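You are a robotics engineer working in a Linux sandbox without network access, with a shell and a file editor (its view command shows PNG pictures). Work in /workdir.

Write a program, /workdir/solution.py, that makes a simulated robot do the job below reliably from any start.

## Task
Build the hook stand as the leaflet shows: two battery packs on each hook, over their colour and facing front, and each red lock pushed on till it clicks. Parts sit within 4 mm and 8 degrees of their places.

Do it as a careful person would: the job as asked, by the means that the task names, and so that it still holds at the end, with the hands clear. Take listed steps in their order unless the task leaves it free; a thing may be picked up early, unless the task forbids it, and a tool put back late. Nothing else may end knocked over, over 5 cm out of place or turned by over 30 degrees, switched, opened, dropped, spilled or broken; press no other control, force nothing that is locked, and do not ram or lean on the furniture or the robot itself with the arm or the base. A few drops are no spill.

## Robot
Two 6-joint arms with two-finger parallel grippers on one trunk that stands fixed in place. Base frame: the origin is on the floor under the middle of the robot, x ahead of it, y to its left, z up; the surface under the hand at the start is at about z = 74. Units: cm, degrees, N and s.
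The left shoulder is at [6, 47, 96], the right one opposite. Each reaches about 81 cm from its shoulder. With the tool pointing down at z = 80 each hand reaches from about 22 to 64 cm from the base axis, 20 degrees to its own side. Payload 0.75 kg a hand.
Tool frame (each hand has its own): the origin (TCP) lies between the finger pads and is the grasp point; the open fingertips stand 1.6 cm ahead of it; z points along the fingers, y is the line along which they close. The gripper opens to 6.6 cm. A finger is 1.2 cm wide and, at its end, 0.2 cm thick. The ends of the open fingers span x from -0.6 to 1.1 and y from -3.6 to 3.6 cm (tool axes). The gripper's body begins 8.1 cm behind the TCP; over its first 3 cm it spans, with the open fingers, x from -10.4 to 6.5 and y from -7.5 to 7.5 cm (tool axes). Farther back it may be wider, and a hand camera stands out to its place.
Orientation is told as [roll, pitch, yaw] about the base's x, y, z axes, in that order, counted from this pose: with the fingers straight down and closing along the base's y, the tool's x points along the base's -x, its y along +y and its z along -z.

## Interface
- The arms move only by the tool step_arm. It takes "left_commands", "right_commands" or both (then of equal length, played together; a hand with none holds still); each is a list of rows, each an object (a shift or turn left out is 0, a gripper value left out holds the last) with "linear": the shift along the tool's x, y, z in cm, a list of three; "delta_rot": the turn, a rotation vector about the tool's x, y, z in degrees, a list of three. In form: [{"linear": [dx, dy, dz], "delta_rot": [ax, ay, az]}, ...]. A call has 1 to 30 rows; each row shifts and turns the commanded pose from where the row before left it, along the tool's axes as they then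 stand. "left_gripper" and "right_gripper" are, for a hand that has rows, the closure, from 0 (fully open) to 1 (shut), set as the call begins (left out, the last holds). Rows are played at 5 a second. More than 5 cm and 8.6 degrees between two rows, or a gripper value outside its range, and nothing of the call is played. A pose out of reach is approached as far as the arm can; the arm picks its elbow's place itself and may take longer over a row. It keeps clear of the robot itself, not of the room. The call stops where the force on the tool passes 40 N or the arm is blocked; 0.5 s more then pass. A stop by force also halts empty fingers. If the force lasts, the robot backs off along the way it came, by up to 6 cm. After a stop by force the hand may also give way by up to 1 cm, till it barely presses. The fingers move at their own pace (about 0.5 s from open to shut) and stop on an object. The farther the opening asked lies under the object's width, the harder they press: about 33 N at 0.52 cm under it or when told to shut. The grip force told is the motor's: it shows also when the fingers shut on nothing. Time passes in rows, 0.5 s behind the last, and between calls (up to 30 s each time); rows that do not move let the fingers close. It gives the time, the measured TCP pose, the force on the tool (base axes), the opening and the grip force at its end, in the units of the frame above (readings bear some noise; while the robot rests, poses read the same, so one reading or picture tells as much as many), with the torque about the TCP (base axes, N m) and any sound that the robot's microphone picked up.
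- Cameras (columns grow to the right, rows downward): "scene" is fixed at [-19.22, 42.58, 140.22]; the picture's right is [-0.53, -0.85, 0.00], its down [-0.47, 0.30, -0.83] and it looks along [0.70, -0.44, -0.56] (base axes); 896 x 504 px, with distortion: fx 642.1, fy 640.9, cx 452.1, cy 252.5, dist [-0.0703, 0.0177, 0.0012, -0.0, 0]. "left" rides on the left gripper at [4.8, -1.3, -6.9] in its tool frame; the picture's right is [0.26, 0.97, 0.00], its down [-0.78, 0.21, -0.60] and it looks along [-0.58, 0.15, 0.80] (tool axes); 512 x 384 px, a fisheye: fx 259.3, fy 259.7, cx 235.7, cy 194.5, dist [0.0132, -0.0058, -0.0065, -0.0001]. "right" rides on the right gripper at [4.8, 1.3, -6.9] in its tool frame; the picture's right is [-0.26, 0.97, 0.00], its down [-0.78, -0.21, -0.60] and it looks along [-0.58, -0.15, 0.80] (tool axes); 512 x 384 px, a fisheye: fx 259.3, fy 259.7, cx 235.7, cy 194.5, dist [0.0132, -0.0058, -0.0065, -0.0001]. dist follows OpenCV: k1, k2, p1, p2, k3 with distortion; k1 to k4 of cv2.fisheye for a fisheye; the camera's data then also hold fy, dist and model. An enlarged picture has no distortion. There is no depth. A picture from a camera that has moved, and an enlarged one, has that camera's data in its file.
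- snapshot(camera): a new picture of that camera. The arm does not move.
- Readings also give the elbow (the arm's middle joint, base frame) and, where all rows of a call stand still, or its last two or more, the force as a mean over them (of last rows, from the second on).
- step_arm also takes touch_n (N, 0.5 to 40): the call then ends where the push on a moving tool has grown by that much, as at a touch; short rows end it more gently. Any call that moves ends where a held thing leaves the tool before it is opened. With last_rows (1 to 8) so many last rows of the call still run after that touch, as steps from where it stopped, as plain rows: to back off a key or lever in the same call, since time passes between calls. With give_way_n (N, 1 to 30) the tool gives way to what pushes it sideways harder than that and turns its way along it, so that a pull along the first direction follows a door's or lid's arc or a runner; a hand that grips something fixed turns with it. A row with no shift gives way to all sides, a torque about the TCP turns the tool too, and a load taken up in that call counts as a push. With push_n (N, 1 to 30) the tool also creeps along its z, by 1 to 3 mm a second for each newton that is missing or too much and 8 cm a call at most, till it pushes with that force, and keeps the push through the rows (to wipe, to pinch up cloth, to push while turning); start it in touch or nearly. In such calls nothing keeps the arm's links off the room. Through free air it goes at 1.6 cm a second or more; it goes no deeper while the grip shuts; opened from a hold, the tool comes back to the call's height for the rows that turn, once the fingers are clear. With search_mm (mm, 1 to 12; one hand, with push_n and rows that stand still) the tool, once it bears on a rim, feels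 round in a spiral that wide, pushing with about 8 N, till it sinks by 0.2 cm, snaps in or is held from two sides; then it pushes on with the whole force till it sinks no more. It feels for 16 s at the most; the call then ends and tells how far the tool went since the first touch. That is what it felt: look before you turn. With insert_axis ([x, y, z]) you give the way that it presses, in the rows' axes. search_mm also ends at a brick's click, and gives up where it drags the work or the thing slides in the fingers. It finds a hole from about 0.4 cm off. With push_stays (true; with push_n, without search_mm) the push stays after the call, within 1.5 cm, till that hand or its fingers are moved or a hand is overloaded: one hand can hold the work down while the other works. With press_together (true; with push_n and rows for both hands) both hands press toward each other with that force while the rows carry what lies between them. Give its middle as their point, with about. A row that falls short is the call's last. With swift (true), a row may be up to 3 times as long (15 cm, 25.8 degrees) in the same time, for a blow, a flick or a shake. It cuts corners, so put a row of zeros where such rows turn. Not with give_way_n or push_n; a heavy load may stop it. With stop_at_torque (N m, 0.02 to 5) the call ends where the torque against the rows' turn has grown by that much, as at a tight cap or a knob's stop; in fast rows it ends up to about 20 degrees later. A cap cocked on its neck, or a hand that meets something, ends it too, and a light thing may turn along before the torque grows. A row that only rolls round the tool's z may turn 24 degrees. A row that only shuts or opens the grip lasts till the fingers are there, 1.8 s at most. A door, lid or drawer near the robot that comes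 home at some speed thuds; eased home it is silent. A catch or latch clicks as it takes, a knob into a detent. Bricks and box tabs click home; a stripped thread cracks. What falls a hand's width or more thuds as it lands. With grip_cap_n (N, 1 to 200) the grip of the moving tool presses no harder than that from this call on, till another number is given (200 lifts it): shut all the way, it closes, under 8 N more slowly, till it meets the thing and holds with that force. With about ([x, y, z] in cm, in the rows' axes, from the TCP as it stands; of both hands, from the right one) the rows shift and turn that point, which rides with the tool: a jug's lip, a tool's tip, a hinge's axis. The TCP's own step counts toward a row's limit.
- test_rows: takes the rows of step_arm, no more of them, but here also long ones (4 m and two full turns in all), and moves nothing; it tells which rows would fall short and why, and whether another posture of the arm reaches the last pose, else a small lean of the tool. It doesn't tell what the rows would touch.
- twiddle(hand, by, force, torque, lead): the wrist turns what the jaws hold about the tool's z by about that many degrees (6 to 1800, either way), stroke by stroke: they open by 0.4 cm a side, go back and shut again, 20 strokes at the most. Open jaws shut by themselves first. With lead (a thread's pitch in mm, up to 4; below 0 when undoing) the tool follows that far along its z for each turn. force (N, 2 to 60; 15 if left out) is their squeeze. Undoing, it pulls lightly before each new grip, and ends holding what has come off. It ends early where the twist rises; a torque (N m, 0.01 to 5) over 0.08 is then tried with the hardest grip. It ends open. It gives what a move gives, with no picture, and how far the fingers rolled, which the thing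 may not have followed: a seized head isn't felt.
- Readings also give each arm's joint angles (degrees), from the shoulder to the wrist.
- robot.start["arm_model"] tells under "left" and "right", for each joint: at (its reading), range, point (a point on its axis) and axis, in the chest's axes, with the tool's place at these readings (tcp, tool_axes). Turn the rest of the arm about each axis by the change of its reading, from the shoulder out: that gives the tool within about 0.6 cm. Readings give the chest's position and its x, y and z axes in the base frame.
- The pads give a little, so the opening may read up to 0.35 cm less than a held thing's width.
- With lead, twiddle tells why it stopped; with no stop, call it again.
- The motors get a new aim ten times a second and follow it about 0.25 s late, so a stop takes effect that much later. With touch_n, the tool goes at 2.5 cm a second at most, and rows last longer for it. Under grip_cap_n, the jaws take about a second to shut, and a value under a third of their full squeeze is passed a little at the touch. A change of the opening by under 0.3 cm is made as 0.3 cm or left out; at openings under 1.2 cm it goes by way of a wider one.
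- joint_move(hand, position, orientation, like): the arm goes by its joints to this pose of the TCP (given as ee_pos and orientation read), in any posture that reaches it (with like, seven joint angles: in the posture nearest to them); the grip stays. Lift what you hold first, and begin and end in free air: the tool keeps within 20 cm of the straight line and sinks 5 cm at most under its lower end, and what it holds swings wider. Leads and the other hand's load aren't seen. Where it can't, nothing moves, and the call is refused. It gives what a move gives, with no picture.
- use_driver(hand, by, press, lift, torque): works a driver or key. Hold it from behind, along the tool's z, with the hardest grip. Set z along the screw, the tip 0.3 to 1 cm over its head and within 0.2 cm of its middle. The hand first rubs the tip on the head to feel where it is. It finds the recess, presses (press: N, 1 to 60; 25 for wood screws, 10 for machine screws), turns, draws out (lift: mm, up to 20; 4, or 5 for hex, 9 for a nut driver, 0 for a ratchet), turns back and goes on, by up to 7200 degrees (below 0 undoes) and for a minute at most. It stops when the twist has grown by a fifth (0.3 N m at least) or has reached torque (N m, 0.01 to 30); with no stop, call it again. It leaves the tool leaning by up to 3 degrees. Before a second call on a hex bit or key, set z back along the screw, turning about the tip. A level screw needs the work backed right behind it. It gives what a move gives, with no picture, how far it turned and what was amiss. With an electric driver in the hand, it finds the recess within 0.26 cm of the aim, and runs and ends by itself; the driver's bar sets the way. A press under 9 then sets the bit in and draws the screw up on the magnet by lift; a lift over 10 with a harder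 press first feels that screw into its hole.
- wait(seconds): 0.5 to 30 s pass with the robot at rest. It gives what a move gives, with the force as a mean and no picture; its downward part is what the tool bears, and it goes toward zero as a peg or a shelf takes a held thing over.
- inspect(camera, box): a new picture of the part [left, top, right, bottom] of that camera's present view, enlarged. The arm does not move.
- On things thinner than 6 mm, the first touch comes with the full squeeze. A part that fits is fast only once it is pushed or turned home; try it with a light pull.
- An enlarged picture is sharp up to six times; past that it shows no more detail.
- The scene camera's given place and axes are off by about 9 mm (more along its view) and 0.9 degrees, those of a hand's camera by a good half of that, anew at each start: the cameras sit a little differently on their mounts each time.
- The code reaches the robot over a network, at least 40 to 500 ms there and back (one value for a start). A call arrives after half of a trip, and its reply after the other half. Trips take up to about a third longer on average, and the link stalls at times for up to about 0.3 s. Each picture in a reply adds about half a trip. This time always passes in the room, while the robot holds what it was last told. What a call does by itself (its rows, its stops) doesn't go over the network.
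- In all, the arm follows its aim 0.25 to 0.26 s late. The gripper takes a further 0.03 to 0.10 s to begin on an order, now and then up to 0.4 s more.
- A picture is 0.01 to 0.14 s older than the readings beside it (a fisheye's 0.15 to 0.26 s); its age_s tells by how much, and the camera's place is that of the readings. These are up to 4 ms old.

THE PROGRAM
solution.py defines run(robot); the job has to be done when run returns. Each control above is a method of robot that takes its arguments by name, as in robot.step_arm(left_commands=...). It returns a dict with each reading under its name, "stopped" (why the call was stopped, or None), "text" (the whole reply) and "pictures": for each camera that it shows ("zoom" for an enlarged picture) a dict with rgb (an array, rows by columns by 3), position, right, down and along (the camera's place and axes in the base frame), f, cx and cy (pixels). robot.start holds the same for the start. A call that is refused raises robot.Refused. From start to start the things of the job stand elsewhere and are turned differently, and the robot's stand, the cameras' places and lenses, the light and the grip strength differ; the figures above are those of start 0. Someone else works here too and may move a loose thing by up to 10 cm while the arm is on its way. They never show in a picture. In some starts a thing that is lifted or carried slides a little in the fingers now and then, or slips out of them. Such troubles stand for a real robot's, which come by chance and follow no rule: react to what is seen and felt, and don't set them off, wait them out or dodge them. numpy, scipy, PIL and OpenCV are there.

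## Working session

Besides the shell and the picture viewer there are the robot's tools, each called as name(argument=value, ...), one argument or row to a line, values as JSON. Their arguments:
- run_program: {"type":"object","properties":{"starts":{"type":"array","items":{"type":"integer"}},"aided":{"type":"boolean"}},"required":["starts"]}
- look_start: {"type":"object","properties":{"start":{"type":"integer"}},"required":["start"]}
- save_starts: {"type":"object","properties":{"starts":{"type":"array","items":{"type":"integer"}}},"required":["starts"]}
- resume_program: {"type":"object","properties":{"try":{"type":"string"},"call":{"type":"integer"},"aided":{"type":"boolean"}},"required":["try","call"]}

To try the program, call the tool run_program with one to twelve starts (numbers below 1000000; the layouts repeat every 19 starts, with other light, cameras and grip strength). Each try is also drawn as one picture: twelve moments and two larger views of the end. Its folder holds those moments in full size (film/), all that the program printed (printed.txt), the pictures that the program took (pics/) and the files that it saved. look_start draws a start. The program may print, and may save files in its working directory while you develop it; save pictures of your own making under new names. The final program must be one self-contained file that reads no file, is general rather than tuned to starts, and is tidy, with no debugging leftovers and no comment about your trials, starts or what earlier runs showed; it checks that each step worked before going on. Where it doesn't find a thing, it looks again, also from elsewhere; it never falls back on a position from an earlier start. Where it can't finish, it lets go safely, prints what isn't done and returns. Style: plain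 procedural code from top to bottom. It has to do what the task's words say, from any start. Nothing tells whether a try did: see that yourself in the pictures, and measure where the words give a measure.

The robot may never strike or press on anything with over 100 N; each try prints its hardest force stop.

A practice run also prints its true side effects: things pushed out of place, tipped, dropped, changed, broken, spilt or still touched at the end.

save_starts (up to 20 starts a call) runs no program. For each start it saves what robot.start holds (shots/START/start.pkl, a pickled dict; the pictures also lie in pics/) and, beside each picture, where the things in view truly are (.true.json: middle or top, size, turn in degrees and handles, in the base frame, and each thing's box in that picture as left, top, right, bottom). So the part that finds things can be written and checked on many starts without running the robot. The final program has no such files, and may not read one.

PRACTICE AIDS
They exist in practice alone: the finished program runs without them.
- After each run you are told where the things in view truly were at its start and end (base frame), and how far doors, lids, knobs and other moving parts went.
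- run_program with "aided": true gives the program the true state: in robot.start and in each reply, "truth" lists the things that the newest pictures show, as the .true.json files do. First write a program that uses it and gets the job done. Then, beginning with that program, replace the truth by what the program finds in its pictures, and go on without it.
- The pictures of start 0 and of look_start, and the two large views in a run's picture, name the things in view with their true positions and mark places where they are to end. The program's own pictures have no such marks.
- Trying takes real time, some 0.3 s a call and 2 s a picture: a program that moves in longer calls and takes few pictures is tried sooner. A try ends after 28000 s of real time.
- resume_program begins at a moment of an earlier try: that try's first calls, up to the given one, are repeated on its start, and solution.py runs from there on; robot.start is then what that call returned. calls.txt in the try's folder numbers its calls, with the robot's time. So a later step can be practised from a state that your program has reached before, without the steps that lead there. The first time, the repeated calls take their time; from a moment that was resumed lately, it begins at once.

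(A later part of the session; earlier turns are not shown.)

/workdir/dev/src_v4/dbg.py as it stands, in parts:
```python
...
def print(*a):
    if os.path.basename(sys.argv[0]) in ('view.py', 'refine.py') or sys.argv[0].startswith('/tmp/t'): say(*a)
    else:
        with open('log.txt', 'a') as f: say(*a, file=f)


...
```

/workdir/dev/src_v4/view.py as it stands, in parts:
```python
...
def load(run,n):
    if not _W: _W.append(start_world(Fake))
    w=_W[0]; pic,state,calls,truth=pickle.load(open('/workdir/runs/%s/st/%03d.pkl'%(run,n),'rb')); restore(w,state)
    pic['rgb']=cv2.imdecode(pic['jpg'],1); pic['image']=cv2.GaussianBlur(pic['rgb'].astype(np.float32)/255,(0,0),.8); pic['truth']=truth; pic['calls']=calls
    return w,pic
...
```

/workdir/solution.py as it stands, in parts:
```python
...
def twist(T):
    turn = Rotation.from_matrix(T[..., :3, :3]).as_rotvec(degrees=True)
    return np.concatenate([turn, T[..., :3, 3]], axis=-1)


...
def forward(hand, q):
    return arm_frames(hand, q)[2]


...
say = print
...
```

```bash
cd /workdir; sed -n 236,491p src/c_motion.py
```

```text
    ends = spin('x', np.arange(0, 360, 22.5)) @ spin('z', 90) @ DOWN
    return pinches([(-0.1, 0, 0)], round_about, 0.4, 1.8, lambda p: 0) + pinches([(0, 0, 0)], ends, 0.3, 2.0, lambda p: np.inf)


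def spares_for(kind):
    """More ways to lift a part that is out of its holder: a bar by its top, a hook by its clip."""
    sideways = spin('x', np.arange(0, 360, 5)) @ spin('z', 90) @ DOWN
    if kind == 'bar':
        return pinches([(0, y, 1.95) for y in (0, 6.5, -6.5, 8.3, -8.3)], sideways, 0.3, 1.0, lambda p: np.inf if p[1] else 1)
    if kind == 'hook':
        return (pinches([(0, 0, -0.9)], spin('y', np.arange(0, 360, 5)) @ DOWN, 0.5, 2.4, lambda p: np.inf)
                + pinches([(0, 0, -0.5)], sideways, 0.4, 1.69, lambda p: np.inf))
    return []


def opening_for(grasp):
    return min(grasp['width'] + 1.7, FULL_OPENING)


def backed_off(tool, distances=BACK_OFF):
    return tool @ pose(np.multiply.outer(distances, (0, 0, -1)))


def tools_of(grasps):
    return np.array([grasp['tool'] for grasp in grasps])


def rough_room(hand, grasps, T, scene, every):
    """For each grasp on a part at the pose T: the open hand's clearance, judged by every so-manieth of its points."""
    room, widths = np.zeros(len(grasps)), np.array([opening_for(grasp) for grasp in grasps])
    for width in set(widths):
        points, same = hand_points(hand, width)[0][::every], np.nonzero(widths == width)[0]
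        for some in np.array_split(same, len(same) // (100 * every) + 1):
            room[some] = clearance(scene, carry(T @ tools_of([grasps[k] for k in some]), points), most=0.5)
    return room


def free_of_part(shape, grasps):
    """Those of the grasps in which the open hand comes up to the part without touching it."""
    scene = scenery([('part', shape, np.eye(4))])
    farther = [dict(grasp, tool=backed_off(grasp['tool'], 2.0)) for grasp in grasps]
    return list(itertools.compress(grasps, np.minimum(*[rough_room('left', g, np.eye(4), scene, 1) for g in (grasps, farther)]) > 0.3))


def make_kind(solids, kind, symmetries):
    return {'name': kind, 'grasps': free_of_part(make_shape(solids), grasps_for(kind)), 'spares': spares_for(kind), 'symmetries': symmetries}


def makeshifts(kind, points, T, scene, count=24000):
    """Grasps for a part that lies awkwardly at T: shallow ones, and askew ones in which it lines up as the pads shut."""
    up = T[2, :3]
    grasps = RANDOM.choice([grasp for grasp in kind['grasps'] + kind['spares'] if grasp['tool'][:3, 2] @ up < 0.1], count)
    point, depth, width = (np.array([grasp[key] for grasp in grasps]) for key in ('point', 'depth', 'width'))
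    short = (depth - 0.3) * RANDOM.uniform(-1, 1, count).clip(0)
    swivel, slant = RANDOM.normal(size=(2, count)) * np.where(width > 5, 7, [[25], [15]])
    closing = tools_of(grasps)[:, :3, 1]
    aligned = pose(point, closing * RANDOM.uniform(-7, 7, (count, 1))) @ pose(-point) @ backed_off(tools_of(grasps), short)
    askew = pose(point, np.outer(swivel, up)) @ pose(turn=unit(np.cross(closing, up)) * slant[:, None]) @ pose(-point)
    jam = -clearance(scene, carry(T @ askew, points[::len(points) // 50]), most=0.0)
    risks = 1 + 8 * short + ((swivel / 1.7) ** 2 + slant ** 2) / np.where(width > 5, 7, 15) ** 2 + (jam / 0.35) ** 2
    return [dict(grasps[k], tool=askew[k] @ aligned[k], aligned=aligned[k], risk=risks[k]) for k in np.nonzero(risks < 10)[0]]


def strain(q):
    """How awkward a posture is; infinite beyond the joints' limits."""
    beyond = np.maximum([-30, -40, 48, -140, 32, -140] - q, q - [80, 55, 140, 140, 92, 140]).clip(0) / [30, 30, 20, 30, 18, 30]
    return np.where(reachable(q, 1.0), (beyond ** 2).sum(-1), np.inf)


def postures(hand, tools, way):
    """For tool poses in the part's frame: the postures along the part's way, and backing off from its end."""
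    tools = tools[..., None, :, :]
    return inverse(hand, np.concatenate([way @ tools, backed_off(way[-1] @ tools, np.array([2, BACK_OFF]))], -3))


def reach_cost(hand, tools, way):
    q, camera_up = postures(hand, tools, way), (way[-1] @ tools)[..., 2, :3] @ [-0.58, 0, 0.8]
    return np.where(np.ptp(q, axis=-2).max(-1) < 50, strain(q).max(-1), np.inf) + 1.5 * (camera_up + 1)


def fitting_cost(hand, kind, grasps, way):
    """How unfit each grasp is for the fine work at the end of the way: more so far out, or with one finger below.

    A lock has to be pushed, for which the arm is too weak far to the side of its shoulder.
    """
    last = way[-1] @ tools_of(grasps)
    reach = last[:, :2, 3] - SHOULDER[:2] * [1, SIDE[hand]]
    stretch = (norm(reach, axis=1) - 67).clip(0) / 6
    lever = (np.abs(reach[:, 1]) - 45).clip(0, 10) / 1.6 * (kind['name'] == 'lock')
    return np.array([grasp['cost'] for grasp in grasps]) + 0.6 * last[:, 2, 1] ** 2 + stretch ** 2 + lever ** 2


def room_cost(hand, grasp, way, scene):
    """Grows as the open hand's clearance along the way shrinks; infinite if it would touch something."""
    q = postures(hand, grasp['tool'], way)
    points, margin = hand_points(hand, opening_for(grasp))
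    if carry(forward(hand, q[len(way) - 1]), points)[:, 2].min() < BOARD_TOP - 1.5:
        return np.inf
    room = arm_room(hand, q, points, margin, scene).min()
    if room < 0.03 and (room < -0.3 or arm_room(hand, q, points, margin / 2, scene).min() < 0.03):
        return np.inf
    return max(0.7 - room, 0) * 3 + max(-room, 0) * 15


def turned(grasp, symmetry):
    """The same hold on the part after the part's frame is renamed by one of its symmetries."""
    return dict(grasp, tool=symmetry @ grasp['tool'], point=symmetry[:3, :3] @ grasp['point'] + symmetry[:3, 3],
                symmetry=symmetry)


def workable(hand, grasps, way, scene, most, extra=0.0):
    """Up to so many (cost, grasp) pairs with which the hand can take the part along the way, cheapest first."""
    costs = reach_cost(hand, tools_of(grasps), way) + extra
    order, found = np.argsort(costs)[:np.isfinite(costs).sum()], []
    for k in order[rough_room(hand, [grasps[k] for k in order], way[-1], scene, 4) > 0][:1500]:
        cost = costs[k] + room_cost(hand, grasps[k], way, scene)
        if np.isfinite(cost):
            found.append((cost, grasps[k]))
            if len(found) == most:
                break
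    return sorted(found, key=lambda pair: pair[0])


def passing_costs(giver, grasp, grasps):
    """For each of the grasps: how tight it is for the other hand to take it while the giver holds the part."""
    tools = tools_of(grasps)
    apart = np.degrees(np.arccos(np.clip(tools[:, :3, 2] @ grasp['tool'][:3, 2], -1, 1)))
    room = np.where(apart > 55, 2.0, 0)
    scene = scenery([body for width in (grasp['width'], opening_for(grasp)) for body in gripper_bodies(giver, grasp['tool'], width)])
    for width in {g['width'] for g in grasps}:
        same = np.nonzero((room > 0) & [g['width'] == width for g in grasps])[0]
        for opening in (opening_for({'width': width}), width):
            points, margin = hand_points(OTHER[giver], opening)
            for k in range(0, len(same), 100):
                some = same[k:k + 100]
                room[some] = np.minimum(room[some], clearance(scene, carry(tools[some], points), 1.5 * margin))
    return np.where(room > 0.28, 1.5 / room.clip(0.28, 1.5) - 1 + (np.maximum(90 - apart, 0) / 30) ** 2, np.inf)


def showing_place(w, name, holds, scene):
    """The cost and the part's pose, low over the board, where it can be in one (hand, grasp) hold or two at once."""
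    turns = pose(turn=Rotation.random(1500, 0).as_rotvec(degrees=True))
    middle = np.mean([grasp['point'] for _, grasp in holds], axis=0)
    places = box((-23, -19, -15), (-12, 0, 12), (9, 16, 25))
    parts = (pose(carry(where(w, 'kit'), places))[:, None] @ turns @ pose(-middle)).reshape(-1, 4, 4)
    costs = np.repeat(0.07 * places[:, 2] - 0.08 * (places[:, 0] + 15), len(turns))
    for hand, grasp in holds:
        left = np.isfinite(costs)
        tools = parts[left] @ grasp['tool']
        costs[left] += strain(inverse(hand, tools)) + 0.5 * (tools[:, 2, :3] @ [-0.58, 0, 0.8] + 1)
    best = np.take_along_axis(np.arange(len(costs)).reshape(len(places), -1), np.argsort(costs.reshape(len(places), -1))[:, :12], 1).ravel()
    for k in best[np.argsort(costs[best])[:np.isfinite(costs[best]).sum()]]:
        room = [clearance(scene, carry(parts[k:k + 1], w['nodes'][name]['shape']['points']), most=3.0)[0] - 1]
        links = []
        for hand, grasp in holds:
            q = postures(hand, grasp['tool'], parts[k:k + 1])
            fine = min(room) > 1.5 and np.isfinite(strain(q)).all() and np.ptp(q, axis=0).max() < 30
            room.append(arm_room(hand, q, *hand_points(hand, opening_for(grasp)), scene).min() if fine else 0)
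            links.append(arm_frames(hand, q[0])[1])
        room += [clearance(scenery([('arm', LINK, links[0])]), carry(link, LINK['points'])[None], 5)[0] for link in links[1:]]
        if min(room) > 1.5:
            return costs[k], parts[k]
    return np.inf, None


def lifting_way(w, name):
    return pose(np.outer((3.2, 1.6, 0), (0, 0, 1))) @ where(w, name)


def fixtures(w, leave_out=()):
    return scenery(thing_bodies(w, leave_out) + [('trunk', TRUNK, np.eye(4))])


def grasp_in_place(w, name, way):
    """The hand and the grasp for moving a part along a short way from where it is."""
    kind, way = w['nodes'][name]['kind'], np.concatenate([way, where(w, name)[None], way[-1:]])
    scene = fixtures(w, [name])
    options = [(cost, hand, grasp) for hand in SIDE
               for cost, grasp in workable(hand, kind['grasps'], way, scene, 40, fitting_cost(hand, kind, kind['grasps'], way))]
    if not options:
        raise Setback('no hand can get at the %s' % name)
    return min(options, key=lambda option: option[0])[1:]


def present_grasp(w, name):
    node = w['nodes'][name]
    return dict(w['nodes'][node['parent']]['grasp'], tool=inv(node['T']))


def first_holds(w, name, daring):
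    """For each hand, (cost, grasp) pairs to begin with: the hold that it has, or grasps that lift the resting part."""
    node, scene, way = w['nodes'][name], fixtures(w, [name]), lifting_way(w, name)
    if node['parent'] in SIDE:
        return {node['parent']: [(0, present_grasp(w, name))]}
    if not daring:
        return {hand: workable(hand, node['kind']['grasps'], way, scene, 150) for hand in SIDE}
    grasps = makeshifts(node['kind'], node['shape']['points'], where(w, name), scene)
    options = {hand: workable(hand, grasps, way, scene, 100, np.array([grasp['risk'] for grasp in grasps])) for hand in SIDE}
    return {hand: [(cost, dict(grasp, tool=grasp['aligned'], approach=grasp['tool'])) for cost, grasp in options[hand]
                   if free_of_part(node['shape'], [grasp])] for hand in SIDE}


def last_holds(hand, kind, way, scene):
    """(cost, grasp) pairs with which the hand can take a part along its way, in any of its symmetric turns."""
    options = {}
    for cost, grasp in workable(hand, kind['grasps'], way, scene, 200, fitting_cost(hand, kind, kind['grasps'], way)):
        for symmetry in kind['symmetries']:
            alike = turned(grasp, inv(symmetry))
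            options.setdefault(tuple(alike['tool'].round(1).ravel()), (cost, alike))
    return list(options.values())


def plan(w, name, way, firsts, most_passes=3):
    """The cost of the cheapest chain of holds that takes the part to the end of its way, and that chain.

    A chain is a list of (hand, grasp, pose of the part when that hand takes it); None if there is none.
    """
    kind, scene = w['nodes'][name]['kind'], fixtures(w, [name])
    best = (np.inf, None)
    for hand, options in firsts.items():
        options = [(cost, turned(grasp, s)) for cost, grasp in options for s in kind['symmetries']]
        if options:
            costs, grasps = zip(*options)
            for cost, grasp in workable(hand, grasps, way, scene, 5, costs + fitting_cost(hand, kind, grasps, way))[:1]:
                if cost < best[0]:
                    best = cost, [(hand, turned(grasp, inv(grasp['symmetry'])), None)]
    chains = [(cost, [(hand, grasp, None)]) for hand, options in firsts.items() for cost, grasp in options]
    lasts = {}
    for passes in range(1, most_passes + 1):
        if best[0] < PASS_COST * passes + 3:
            break
        finished, longer = [], []
        for cost, chain in chains:
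            giver, taker = chain[-1][0], OTHER[chain[-1][0]]
            if taker not in lasts:
                lasts[taker] = last_holds(taker, kind, way, scene)
            if lasts[taker]:
                ends, grasps = zip(*lasts[taker])
                total = cost + PASS_COST + np.array(ends) + passing_costs(giver, chain[-1][1], grasps)
                finished += [(total[k], chain, grasps[k]) for k in np.argsort(total)[:3] if np.isfinite(total[k])]
        for cost, chain, grasp in sorted(finished, key=lambda entry: entry[0])[:12]:
            chain = chain + [(OTHER[chain[-1][0]], grasp, None)]
            for k in range(1, len(chain)):
                if cost < best[0]:
                    extra, part = showing_place(w, name, [hold[:2] for hold in chain[k - 1:k + 1]], scene)
                    cost, chain[k] = cost + extra - 1, (*chain[k][:2], part)
            if cost < best[0]:
                best = cost, chain
        if best[0] < PASS_COST * (passes + 1) + 3 or passes == most_passes:
            break
        for cost, chain in sorted(chains, key=lambda entry: entry[0] + RANDOM.uniform(0, 2))[:6]:
            total = cost + PASS_COST + passing_costs(chain[-1][0], chain[-1][1], kind['grasps'])
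            longer += [(total[k], chain + [(OTHER[chain[-1][0]], kind['grasps'][k], None)])
                       for k in np.argsort(total + RANDOM.uniform(0, 2, len(total)))[:15] if np.isfinite(total[k])]
        chains = longer
    return best
```

```bash
cd /workdir; cat > /tmp/t32.py <<'E'
import pickle,sys,glob,numpy as np
np.set_printoptions(precision=1,suppress=True,linewidth=200)
ev=pickle.load(open('runs/024_start9/events.pkl','rb'))
keys=set()
for e in ev:
    if e[0]=='take_readings': keys|=set(e[1][0].keys())
print(keys)
for f in sorted(glob.glob('runs/02[234]_start*/plays.pkl')):
    P=pickle.load(open(f,'rb'))
    allq=np.vstack([p['path'] for p in P]); ends=np.array([p['path'][-1] for p in P])
    print(f[5:16],'path min',allq.min(0),'max',allq.max(0),'end min elbow',ends[:,2].min().round(1))
E
python /tmp/t32.py; sed -n 60,100p src/a_base.py
```

```text
{'left_joint angles', 'chest axes', 'right_joint angles', 'chest position', "left joints allow a turn about the tool's z of", 'heard', 'right_ee_pos', 'right_elbow', 'right_mean force', 'left_contact_force', 'left_ee_pos', 'left_elbow', 'left_gripper_force', 'right_gripper_width', 'left_moment', 'left hand out of reach, approached as far as the arm can', 'left_gripper_width', 'right_gripper_force', 'right_contact_force', 'arm_model', 'left_mean force', 'right_orientation', 'left_orientation', "right joints allow a turn about the tool's z of", 'stopped', 'right_moment', 'clock'}
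022_start20 path min [   2.3  -25.4   28.   -38.6   41.8 -141.4] max [ 94.6  48.1 121.9  31.7 104.3 115.7] end min elbow 50.7
022_start22 path min [  -8.2  -25.2   47.2  -42.7   38.8 -137.5] max [ 85.6  30.7 135.9  47.   93.8 144.9] end min elbow 47.2
022_start24 path min [  -3.5  -25.7   25.  -167.5   11.1 -166.2] max [ 83.2  65.7 157.  147.8  99.6 153. ] end min elbow 25.0
022_start27 path min [   0.7  -29.2   32.8 -143.5    9.4 -159. ] max [ 82.8  64.4 132.3 134.3 104.1 160.2] end min elbow 32.8
022_start32 path min [  -1.5  -25.4   30.2 -160.7   13.9 -169.7] max [ 83.3  66.9 154.6 146.   97.9 160.3] end min elbow 30.2
022_start37 path min [   5.   -25.7   37.8  -30.8   41.3 -139. ] max [ 81.6  47.4 120.4  27.3 103.3 105.8] end min elbow 37.8
023_start39 path min [ -34.1  -52.7   18.3 -162.1   10.5 -164.5] max [ 87.8  67.  151.3 169.5 111.1 168.9] end min elbow 26.8
023_start41 path min [ -44.2  -37.3   28.8 -170.3   13.1 -162.5] max [ 90.3  63.1 157.1 145.3  99.3 172.2] end min elbow 32.1
023_start46 path min [   0.5  -25.7   33.4 -142.2    9.3 -159.7] max [ 68.6  64.3 132.  134.6 103.7 159.4] end min elbow 33.4
023_start47 path min [ -14.8  -31.    22.  -151.    20.3 -157.2] max [ 85.2  63.2 128.1 125.3  95.8 159.9] end min elbow 22.0
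023_start48 path min [ -16.6  -25.4   24.5 -162.9    9.9 -156.7] max [ 87.   65.  144.3 142.   98.6 138.7] end min elbow 24.5
023_start56 path min [  -8.9  -25.2   31.5 -170.6   13.6 -166.3] max [ 71.2  63.8 145.7 152.2  97.8 168.6] end min elbow 31.5
024_start1/ path min [ -19.8  -25.1   37.2 -161.4    9.1 -157.8] max [ 88.1  66.8 152.8 169.1  97.6 156.1] end min elbow 37.2
024_start3/ path min [  -0.7  -37.1   37.3 -170.7   10.2 -159.9] max [ 84.2  65.1 157.3 146.1  95.3 161.8] end min elbow 37.3
024_start43 path min [ -24.3  -25.8   22.2 -168.1    9.9 -163.4] max [ 83.2  61.9 156.3 147.7 100.8 170.4] end min elbow 22.2
024_start75 path min [  -8.8  -25.1   32.3 -170.3   10.1 -169. ] max [ 74.4  63.7 146.  151.9 104.9 172.4] end min elbow 32.3
024_start8/ path min [  -5.2  -25.6   34.1 -169.1    9.3 -153.3] max [ 83.1  67.  139.1 116.5 102.7 159.6] end min elbow 34.1
024_start9/ path min [  -8.2  -41.4   15.3 -152.2   21.9 -156.2] max [ 93.   62.2 145.6 149.2 122.5 162.7] end min elbow 28.3
    return points @ np.swapaxes(T[..., :3, :3], -1, -2) + T[..., None, :3, 3]


def unit(v):
    return v / (norm(v, axis=-1, keepdims=True) + 1e-12)


def blend(A, B, step=2.5, angle=5.0):
    """Poses on the straight way from A (left out) to B."""
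    d = twist(inv(A) @ B)
    n = int(max(norm(d[3:]) / step, norm(d[:3]) / angle)) + 1
    return A @ untwist(np.outer(np.arange(1, n + 1) / n, d))


# ---------------------------------------------------------------- the arms

SIDE = {'left': 1, 'right': -1}
OTHER = {'left': 'right', 'right': 'left'}
SHOULDER = np.array([6.0, 47.0, 96.0])
UPPER_ARM, FOREARM, HAND, ELBOW_BEND = 30.58, 30.0, 19.98, 11.25
LOWEST = np.array([-60, -70, 23, -172, 10, -172])
HIGHEST = np.array([100, 68, 160, 172, 112, 172])
REST = np.array([5.0, -25, 120, 0, 70, 0])
TOOL_DOWN = np.diag([-1.0, 1, -1])
FULL_OPENING = 6.6


def arm_frames(hand, q):
    """Shoulder, elbow and tool poses for the six joint angles q (or an array of them)."""
    s = SIDE[hand]
    shoulder = pose(SHOULDER * [1, s, 1]) @ spin('z', -s * q[..., 0]) @ spin('y', q[..., 1] + ELBOW_BEND)
    elbow = shoulder @ pose((0, 0, UPPER_ARM)) @ spin('y', q[..., 2] - ELBOW_BEND)
    wrist = spin('z', -s * q[..., 3]) @ spin('y', q[..., 4]) @ spin('z', -s * q[..., 5])
    return shoulder, elbow, elbow @ pose((0, 0, FOREARM)) @ wrist @ pose((0, 0, HAND))


def forward(hand, q):
    return arm_frames(hand, q)[2]


def inverse(hand, T):
```

```bash
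cd /workdir; grep -c "out of reach" runs/02[0-3]_start*/log.txt | grep -v ":0"; cat src/view.py | head -40; cat > /tmp/t33.py <<'E'
import pickle,sys,numpy as np
sys.path.insert(0,'/workdir')
from solution import *
P=pickle.load(open('runs/%s/plays.pkl'%sys.argv[1],'rb'))
for p in P:
    if int(sys.argv[2])<=p['call']<=int(sys.argv[3]):
        h=p['hand']; g=forward(h,p['path'][-1]); a=forward(h,p['after'])
        say(p['call'],h,'goal',g[:3,3],'off',(a-g)[:3,3],'rot',twist(inv(g)@a)[:3].round(1),'F',p['force'],p['load'], p['after'].round(0))
E
python /tmp/t33.py 024_start75 684 700; echo; python /tmp/t33.py 024_start75 822 833; echo;  python /tmp/t33.py 024_start8 762 776
```

```text
runs/023_start39/log.txt:18
"""view.py run pic... : overlays of the model (before the fit: cyan, after: magenta)"""
import sys; sys.path.insert(0,'/workdir/dev')
from lg import sheet
for f in ('a_base','b_vision','c_motion','d_job','e_steps','f_fit','g_search','h_run','dbg'): exec(open('/workdir/src/%s.py'%f).read())
observe,measure,take_picture=_observe,measure,_take_picture
class Fake:
    start=pickle.load(open('/workdir/shots/0/start.pkl','rb'))
_W=[]
def load(run,n):
    if not _W: _W.append(start_world(Fake))
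    w=_W[0]; pic,state,calls,truth=pickle.load(open('/workdir/runs/%s/st/%03d.pkl'%(run,n),'rb')); restore(w,state)
    pic['rgb']=cv2.imdecode(pic['jpg'],1); pic['image']=cv2.GaussianBlur(pic['rgb'].astype(np.float32)/255,(0,0),.8); pic['truth']=truth; pic['calls']=calls
    return w,pic
def overlay(w,pic,im,col,z=1):
    B=thing_bodies(w)+arm_bodies(w,'left')+arm_bodies(w,'right'); sc=scenery(B); cam=where(w,pic['camera'])
    for b in thing_bodies(w):
        o=outline(pic,cam,sc,b,7/z)
        if o:
            for p in np.round((project(pic,o[0])+.5)*z-.5).astype(int): cv2.circle(im,tuple(map(int,p)),1,col,-1)
def picture_of(run,n,mode='fit',z=1):
    w,pic=load(run,n); im=np.ascontiguousarray(cv2.resize((255*(pic['rgb']/255.)**.65).astype(np.uint8),None,fx=z,fy=z,interpolation=cv2.INTER_CUBIC))
    if mode in('both','pre'): overlay(w,pic,im,(0,255,255),z)
    if mode in('both','fit'): observe(w,[pic]); print(n,'; '.join(DBG['log'])); DBG['log'].clear(); overlay(w,pic,im,(255,0,255),z)
    return im
if __name__=='__main__':
    run,mode,scale,cols=sys.argv[1],sys.argv[2],float(sys.argv[3]),int(sys.argv[4]); N=list(map(int,sys.argv[5:]))
    sheet([picture_of(run,n,mode,max(scale,1)) for n in N],'/tmp/a.png',cols,min(scale,1),labels=N)
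def hit(w,pic,node,px,axis,val):
    M=where(w,pic['camera'],node); d=M[:3,:3]@np.r_[(np.array(px,float)-pic['centre'])/pic['f'],1]; o=M[:3,3]
    return (o+d*(val-o[axis])/d[axis]).round(2)
def scatter(series,xr,yr,title='',S=(260,220)):
    im=np.full((S[1],S[0],3),255,np.uint8); f=lambda x,y:(int((x-xr[0])/(xr[1]-xr[0])*(S[0]-10)+5),int((yr[1]-y)/(yr[1]-yr[0])*(S[1]-10)+5))
    for v in np.linspace(*yr,9): cv2.line(im,f(xr[0],v),f(xr[1],v),(150,150,150) if abs(v)<1e-9 else (225,225,225))
    cv2.line(im,f(0,yr[0]),f(0,yr[1]),(150,150,150))
    for x,y,c in series: cv2.circle(im,f(np.clip(x,*xr),np.clip(y,*yr)),2,c,-1)
    cv2.putText(im,title,(6,16),0,.45,(0,0,0)); return im
684 right goal [ 32.95 -45.1  103.82] off [-0.04  0.02  0.15] rot [-0.1 -0.  -0.2] F [1.6, 0.7, 1.9] None [  5. -25. 119.  -1.  73.   2.]
687 left goal [67.71 32.76 86.01] off [ 0.12 -0.27  0.5 ] rot [ 0.2 -0.   0.2] F [1.0, -0.1, 0.8] None [ 2. 56. 47. 41. 66. 92.]
690 left goal [68.26 31.16 84.17] off [-0.03  0.08 -0.01] rot [-0.2  0.   0.1] F [-6.2, 1.2, 0.5] None [ 3. 59. 44. 42. 65. 92.]
693 left goal [68.7  29.86 82.68] off [-0.03 -0.01  0.02] rot [-0.2 -0.  -0.1] F [-6.1, 1.3, 0.9] None [ 5. 62. 41. 42. 64. 93.]
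696 left goal [68.75 29.82 83.86] off [-0.18 -0.03 -1.08] rot [-0.6 -0.5  0.2] F [4.5, -0.7, -5.9] green pack 2 [ 5. 63. 40. 41. 65. 94.]
697 left goal [68.76 29.83 85.06] off [-0.29 -0.06 -1.81] rot [-1.1 -1.  -0.1] F [9.1, -1.7, -7.9] green pack 2 [ 5. 62. 39. 40. 67. 95.]
698 left goal [68.74 29.82 82.66] off [0.03 0.08 0.5 ] rot [-0.2  0.4 -0. ] F [-5.6, 1.1, 5.2] green pack 2 [ 5. 62. 40. 42. 65. 94.]
700 left goal [67.83 32.83 86.39] off [-0.04 -0.03 -0.24] rot [-0.1 -0.2 -0.1] F [7.9, 0.0, -2.0] None [ 2. 56. 46. 42. 67. 91.]

824 left goal [68.51 31.15 84.49] off [-0.09  0.12 -0.15] rot [-0.2 -0.  -0.2] F [-4.8, 1.4, 0.1] None [ 5. 57. 45. 33. 63. 96.]
827 left goal [68.99 30.06 82.88] off [0.03 0.05 0.1 ] rot [ 0.3 -0.1 -0. ] F [-3.9, 0.2, 0.4] None [ 7. 60. 42. 33. 61. 97.]
830 left goal [68.83 30.02 84.15] off [-0.29 -0.06 -1.07] rot [-0.9 -0.5  0.1] F [2.3, -0.2, -4.7] green pack 2 [ 7. 60. 41. 32. 64. 98.]
831 left goal [68.83 30.02 85.35] off [-0.43 -0.09 -1.35] rot [-1.4 -1.1 -0. ] F [0.4, -0.3, -5.7] green pack 2 [ 7. 60. 40. 31. 65. 99.]
832 left goal [68.84 30.03 86.55] off [0.24 0.04 0.77] rot [ 0.5  0.5 -0.1] F [6.1, 0.1, -1.5] green pack 2 [  7.  58.  39.  32.  66. 100.]

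763 left goal [63.04 18.01 86.33] off [-0.01  0.08  0.41] rot [0.1 0.1 0.3] F [-0.8, 0.6, 0.7] None [ 17.  50.  57.  41.  54. 104.]
766 left goal [63.68 16.42 84.56] off [-0.06  0.28 -0.26] rot [ 0.1 -0.1 -0.4] F [-6.1, 2.9, 1.0] None [ 19.  54.  53.  41.  53. 105.]
769 left goal [64.2  15.23 83.05] off [-0.07  0.09 -0.05] rot [-0.1  0.1 -0.5] F [-5.9, 2.9, 0.9] None [ 20.  58.  49.  40.  53. 107.]
772 left goal [64.2  15.27 84.21] off [-0.2  -0.04 -1.09] rot [-0.6 -0.8  0.3] F [0.6, -0.5, -6.3] green pack 2 [ 20.  58.  48.  39.  54. 108.]
773 left goal [64.2  15.28 85.4 ] off [-0.26  0.   -1.35] rot [-0.8 -1.   0.3] F [2.7, -1.3, -6.5] green pack 2 [ 20.  57.  47.  38.  55. 109.]
774 left goal [64.2  15.29 86.59] off [0.29 0.02 0.65] rot [0.6 0.5 0.1] F [0.8, -0.9, -1.7] green pack 2 [ 20.  55.  46.  38.  56. 110.]
```

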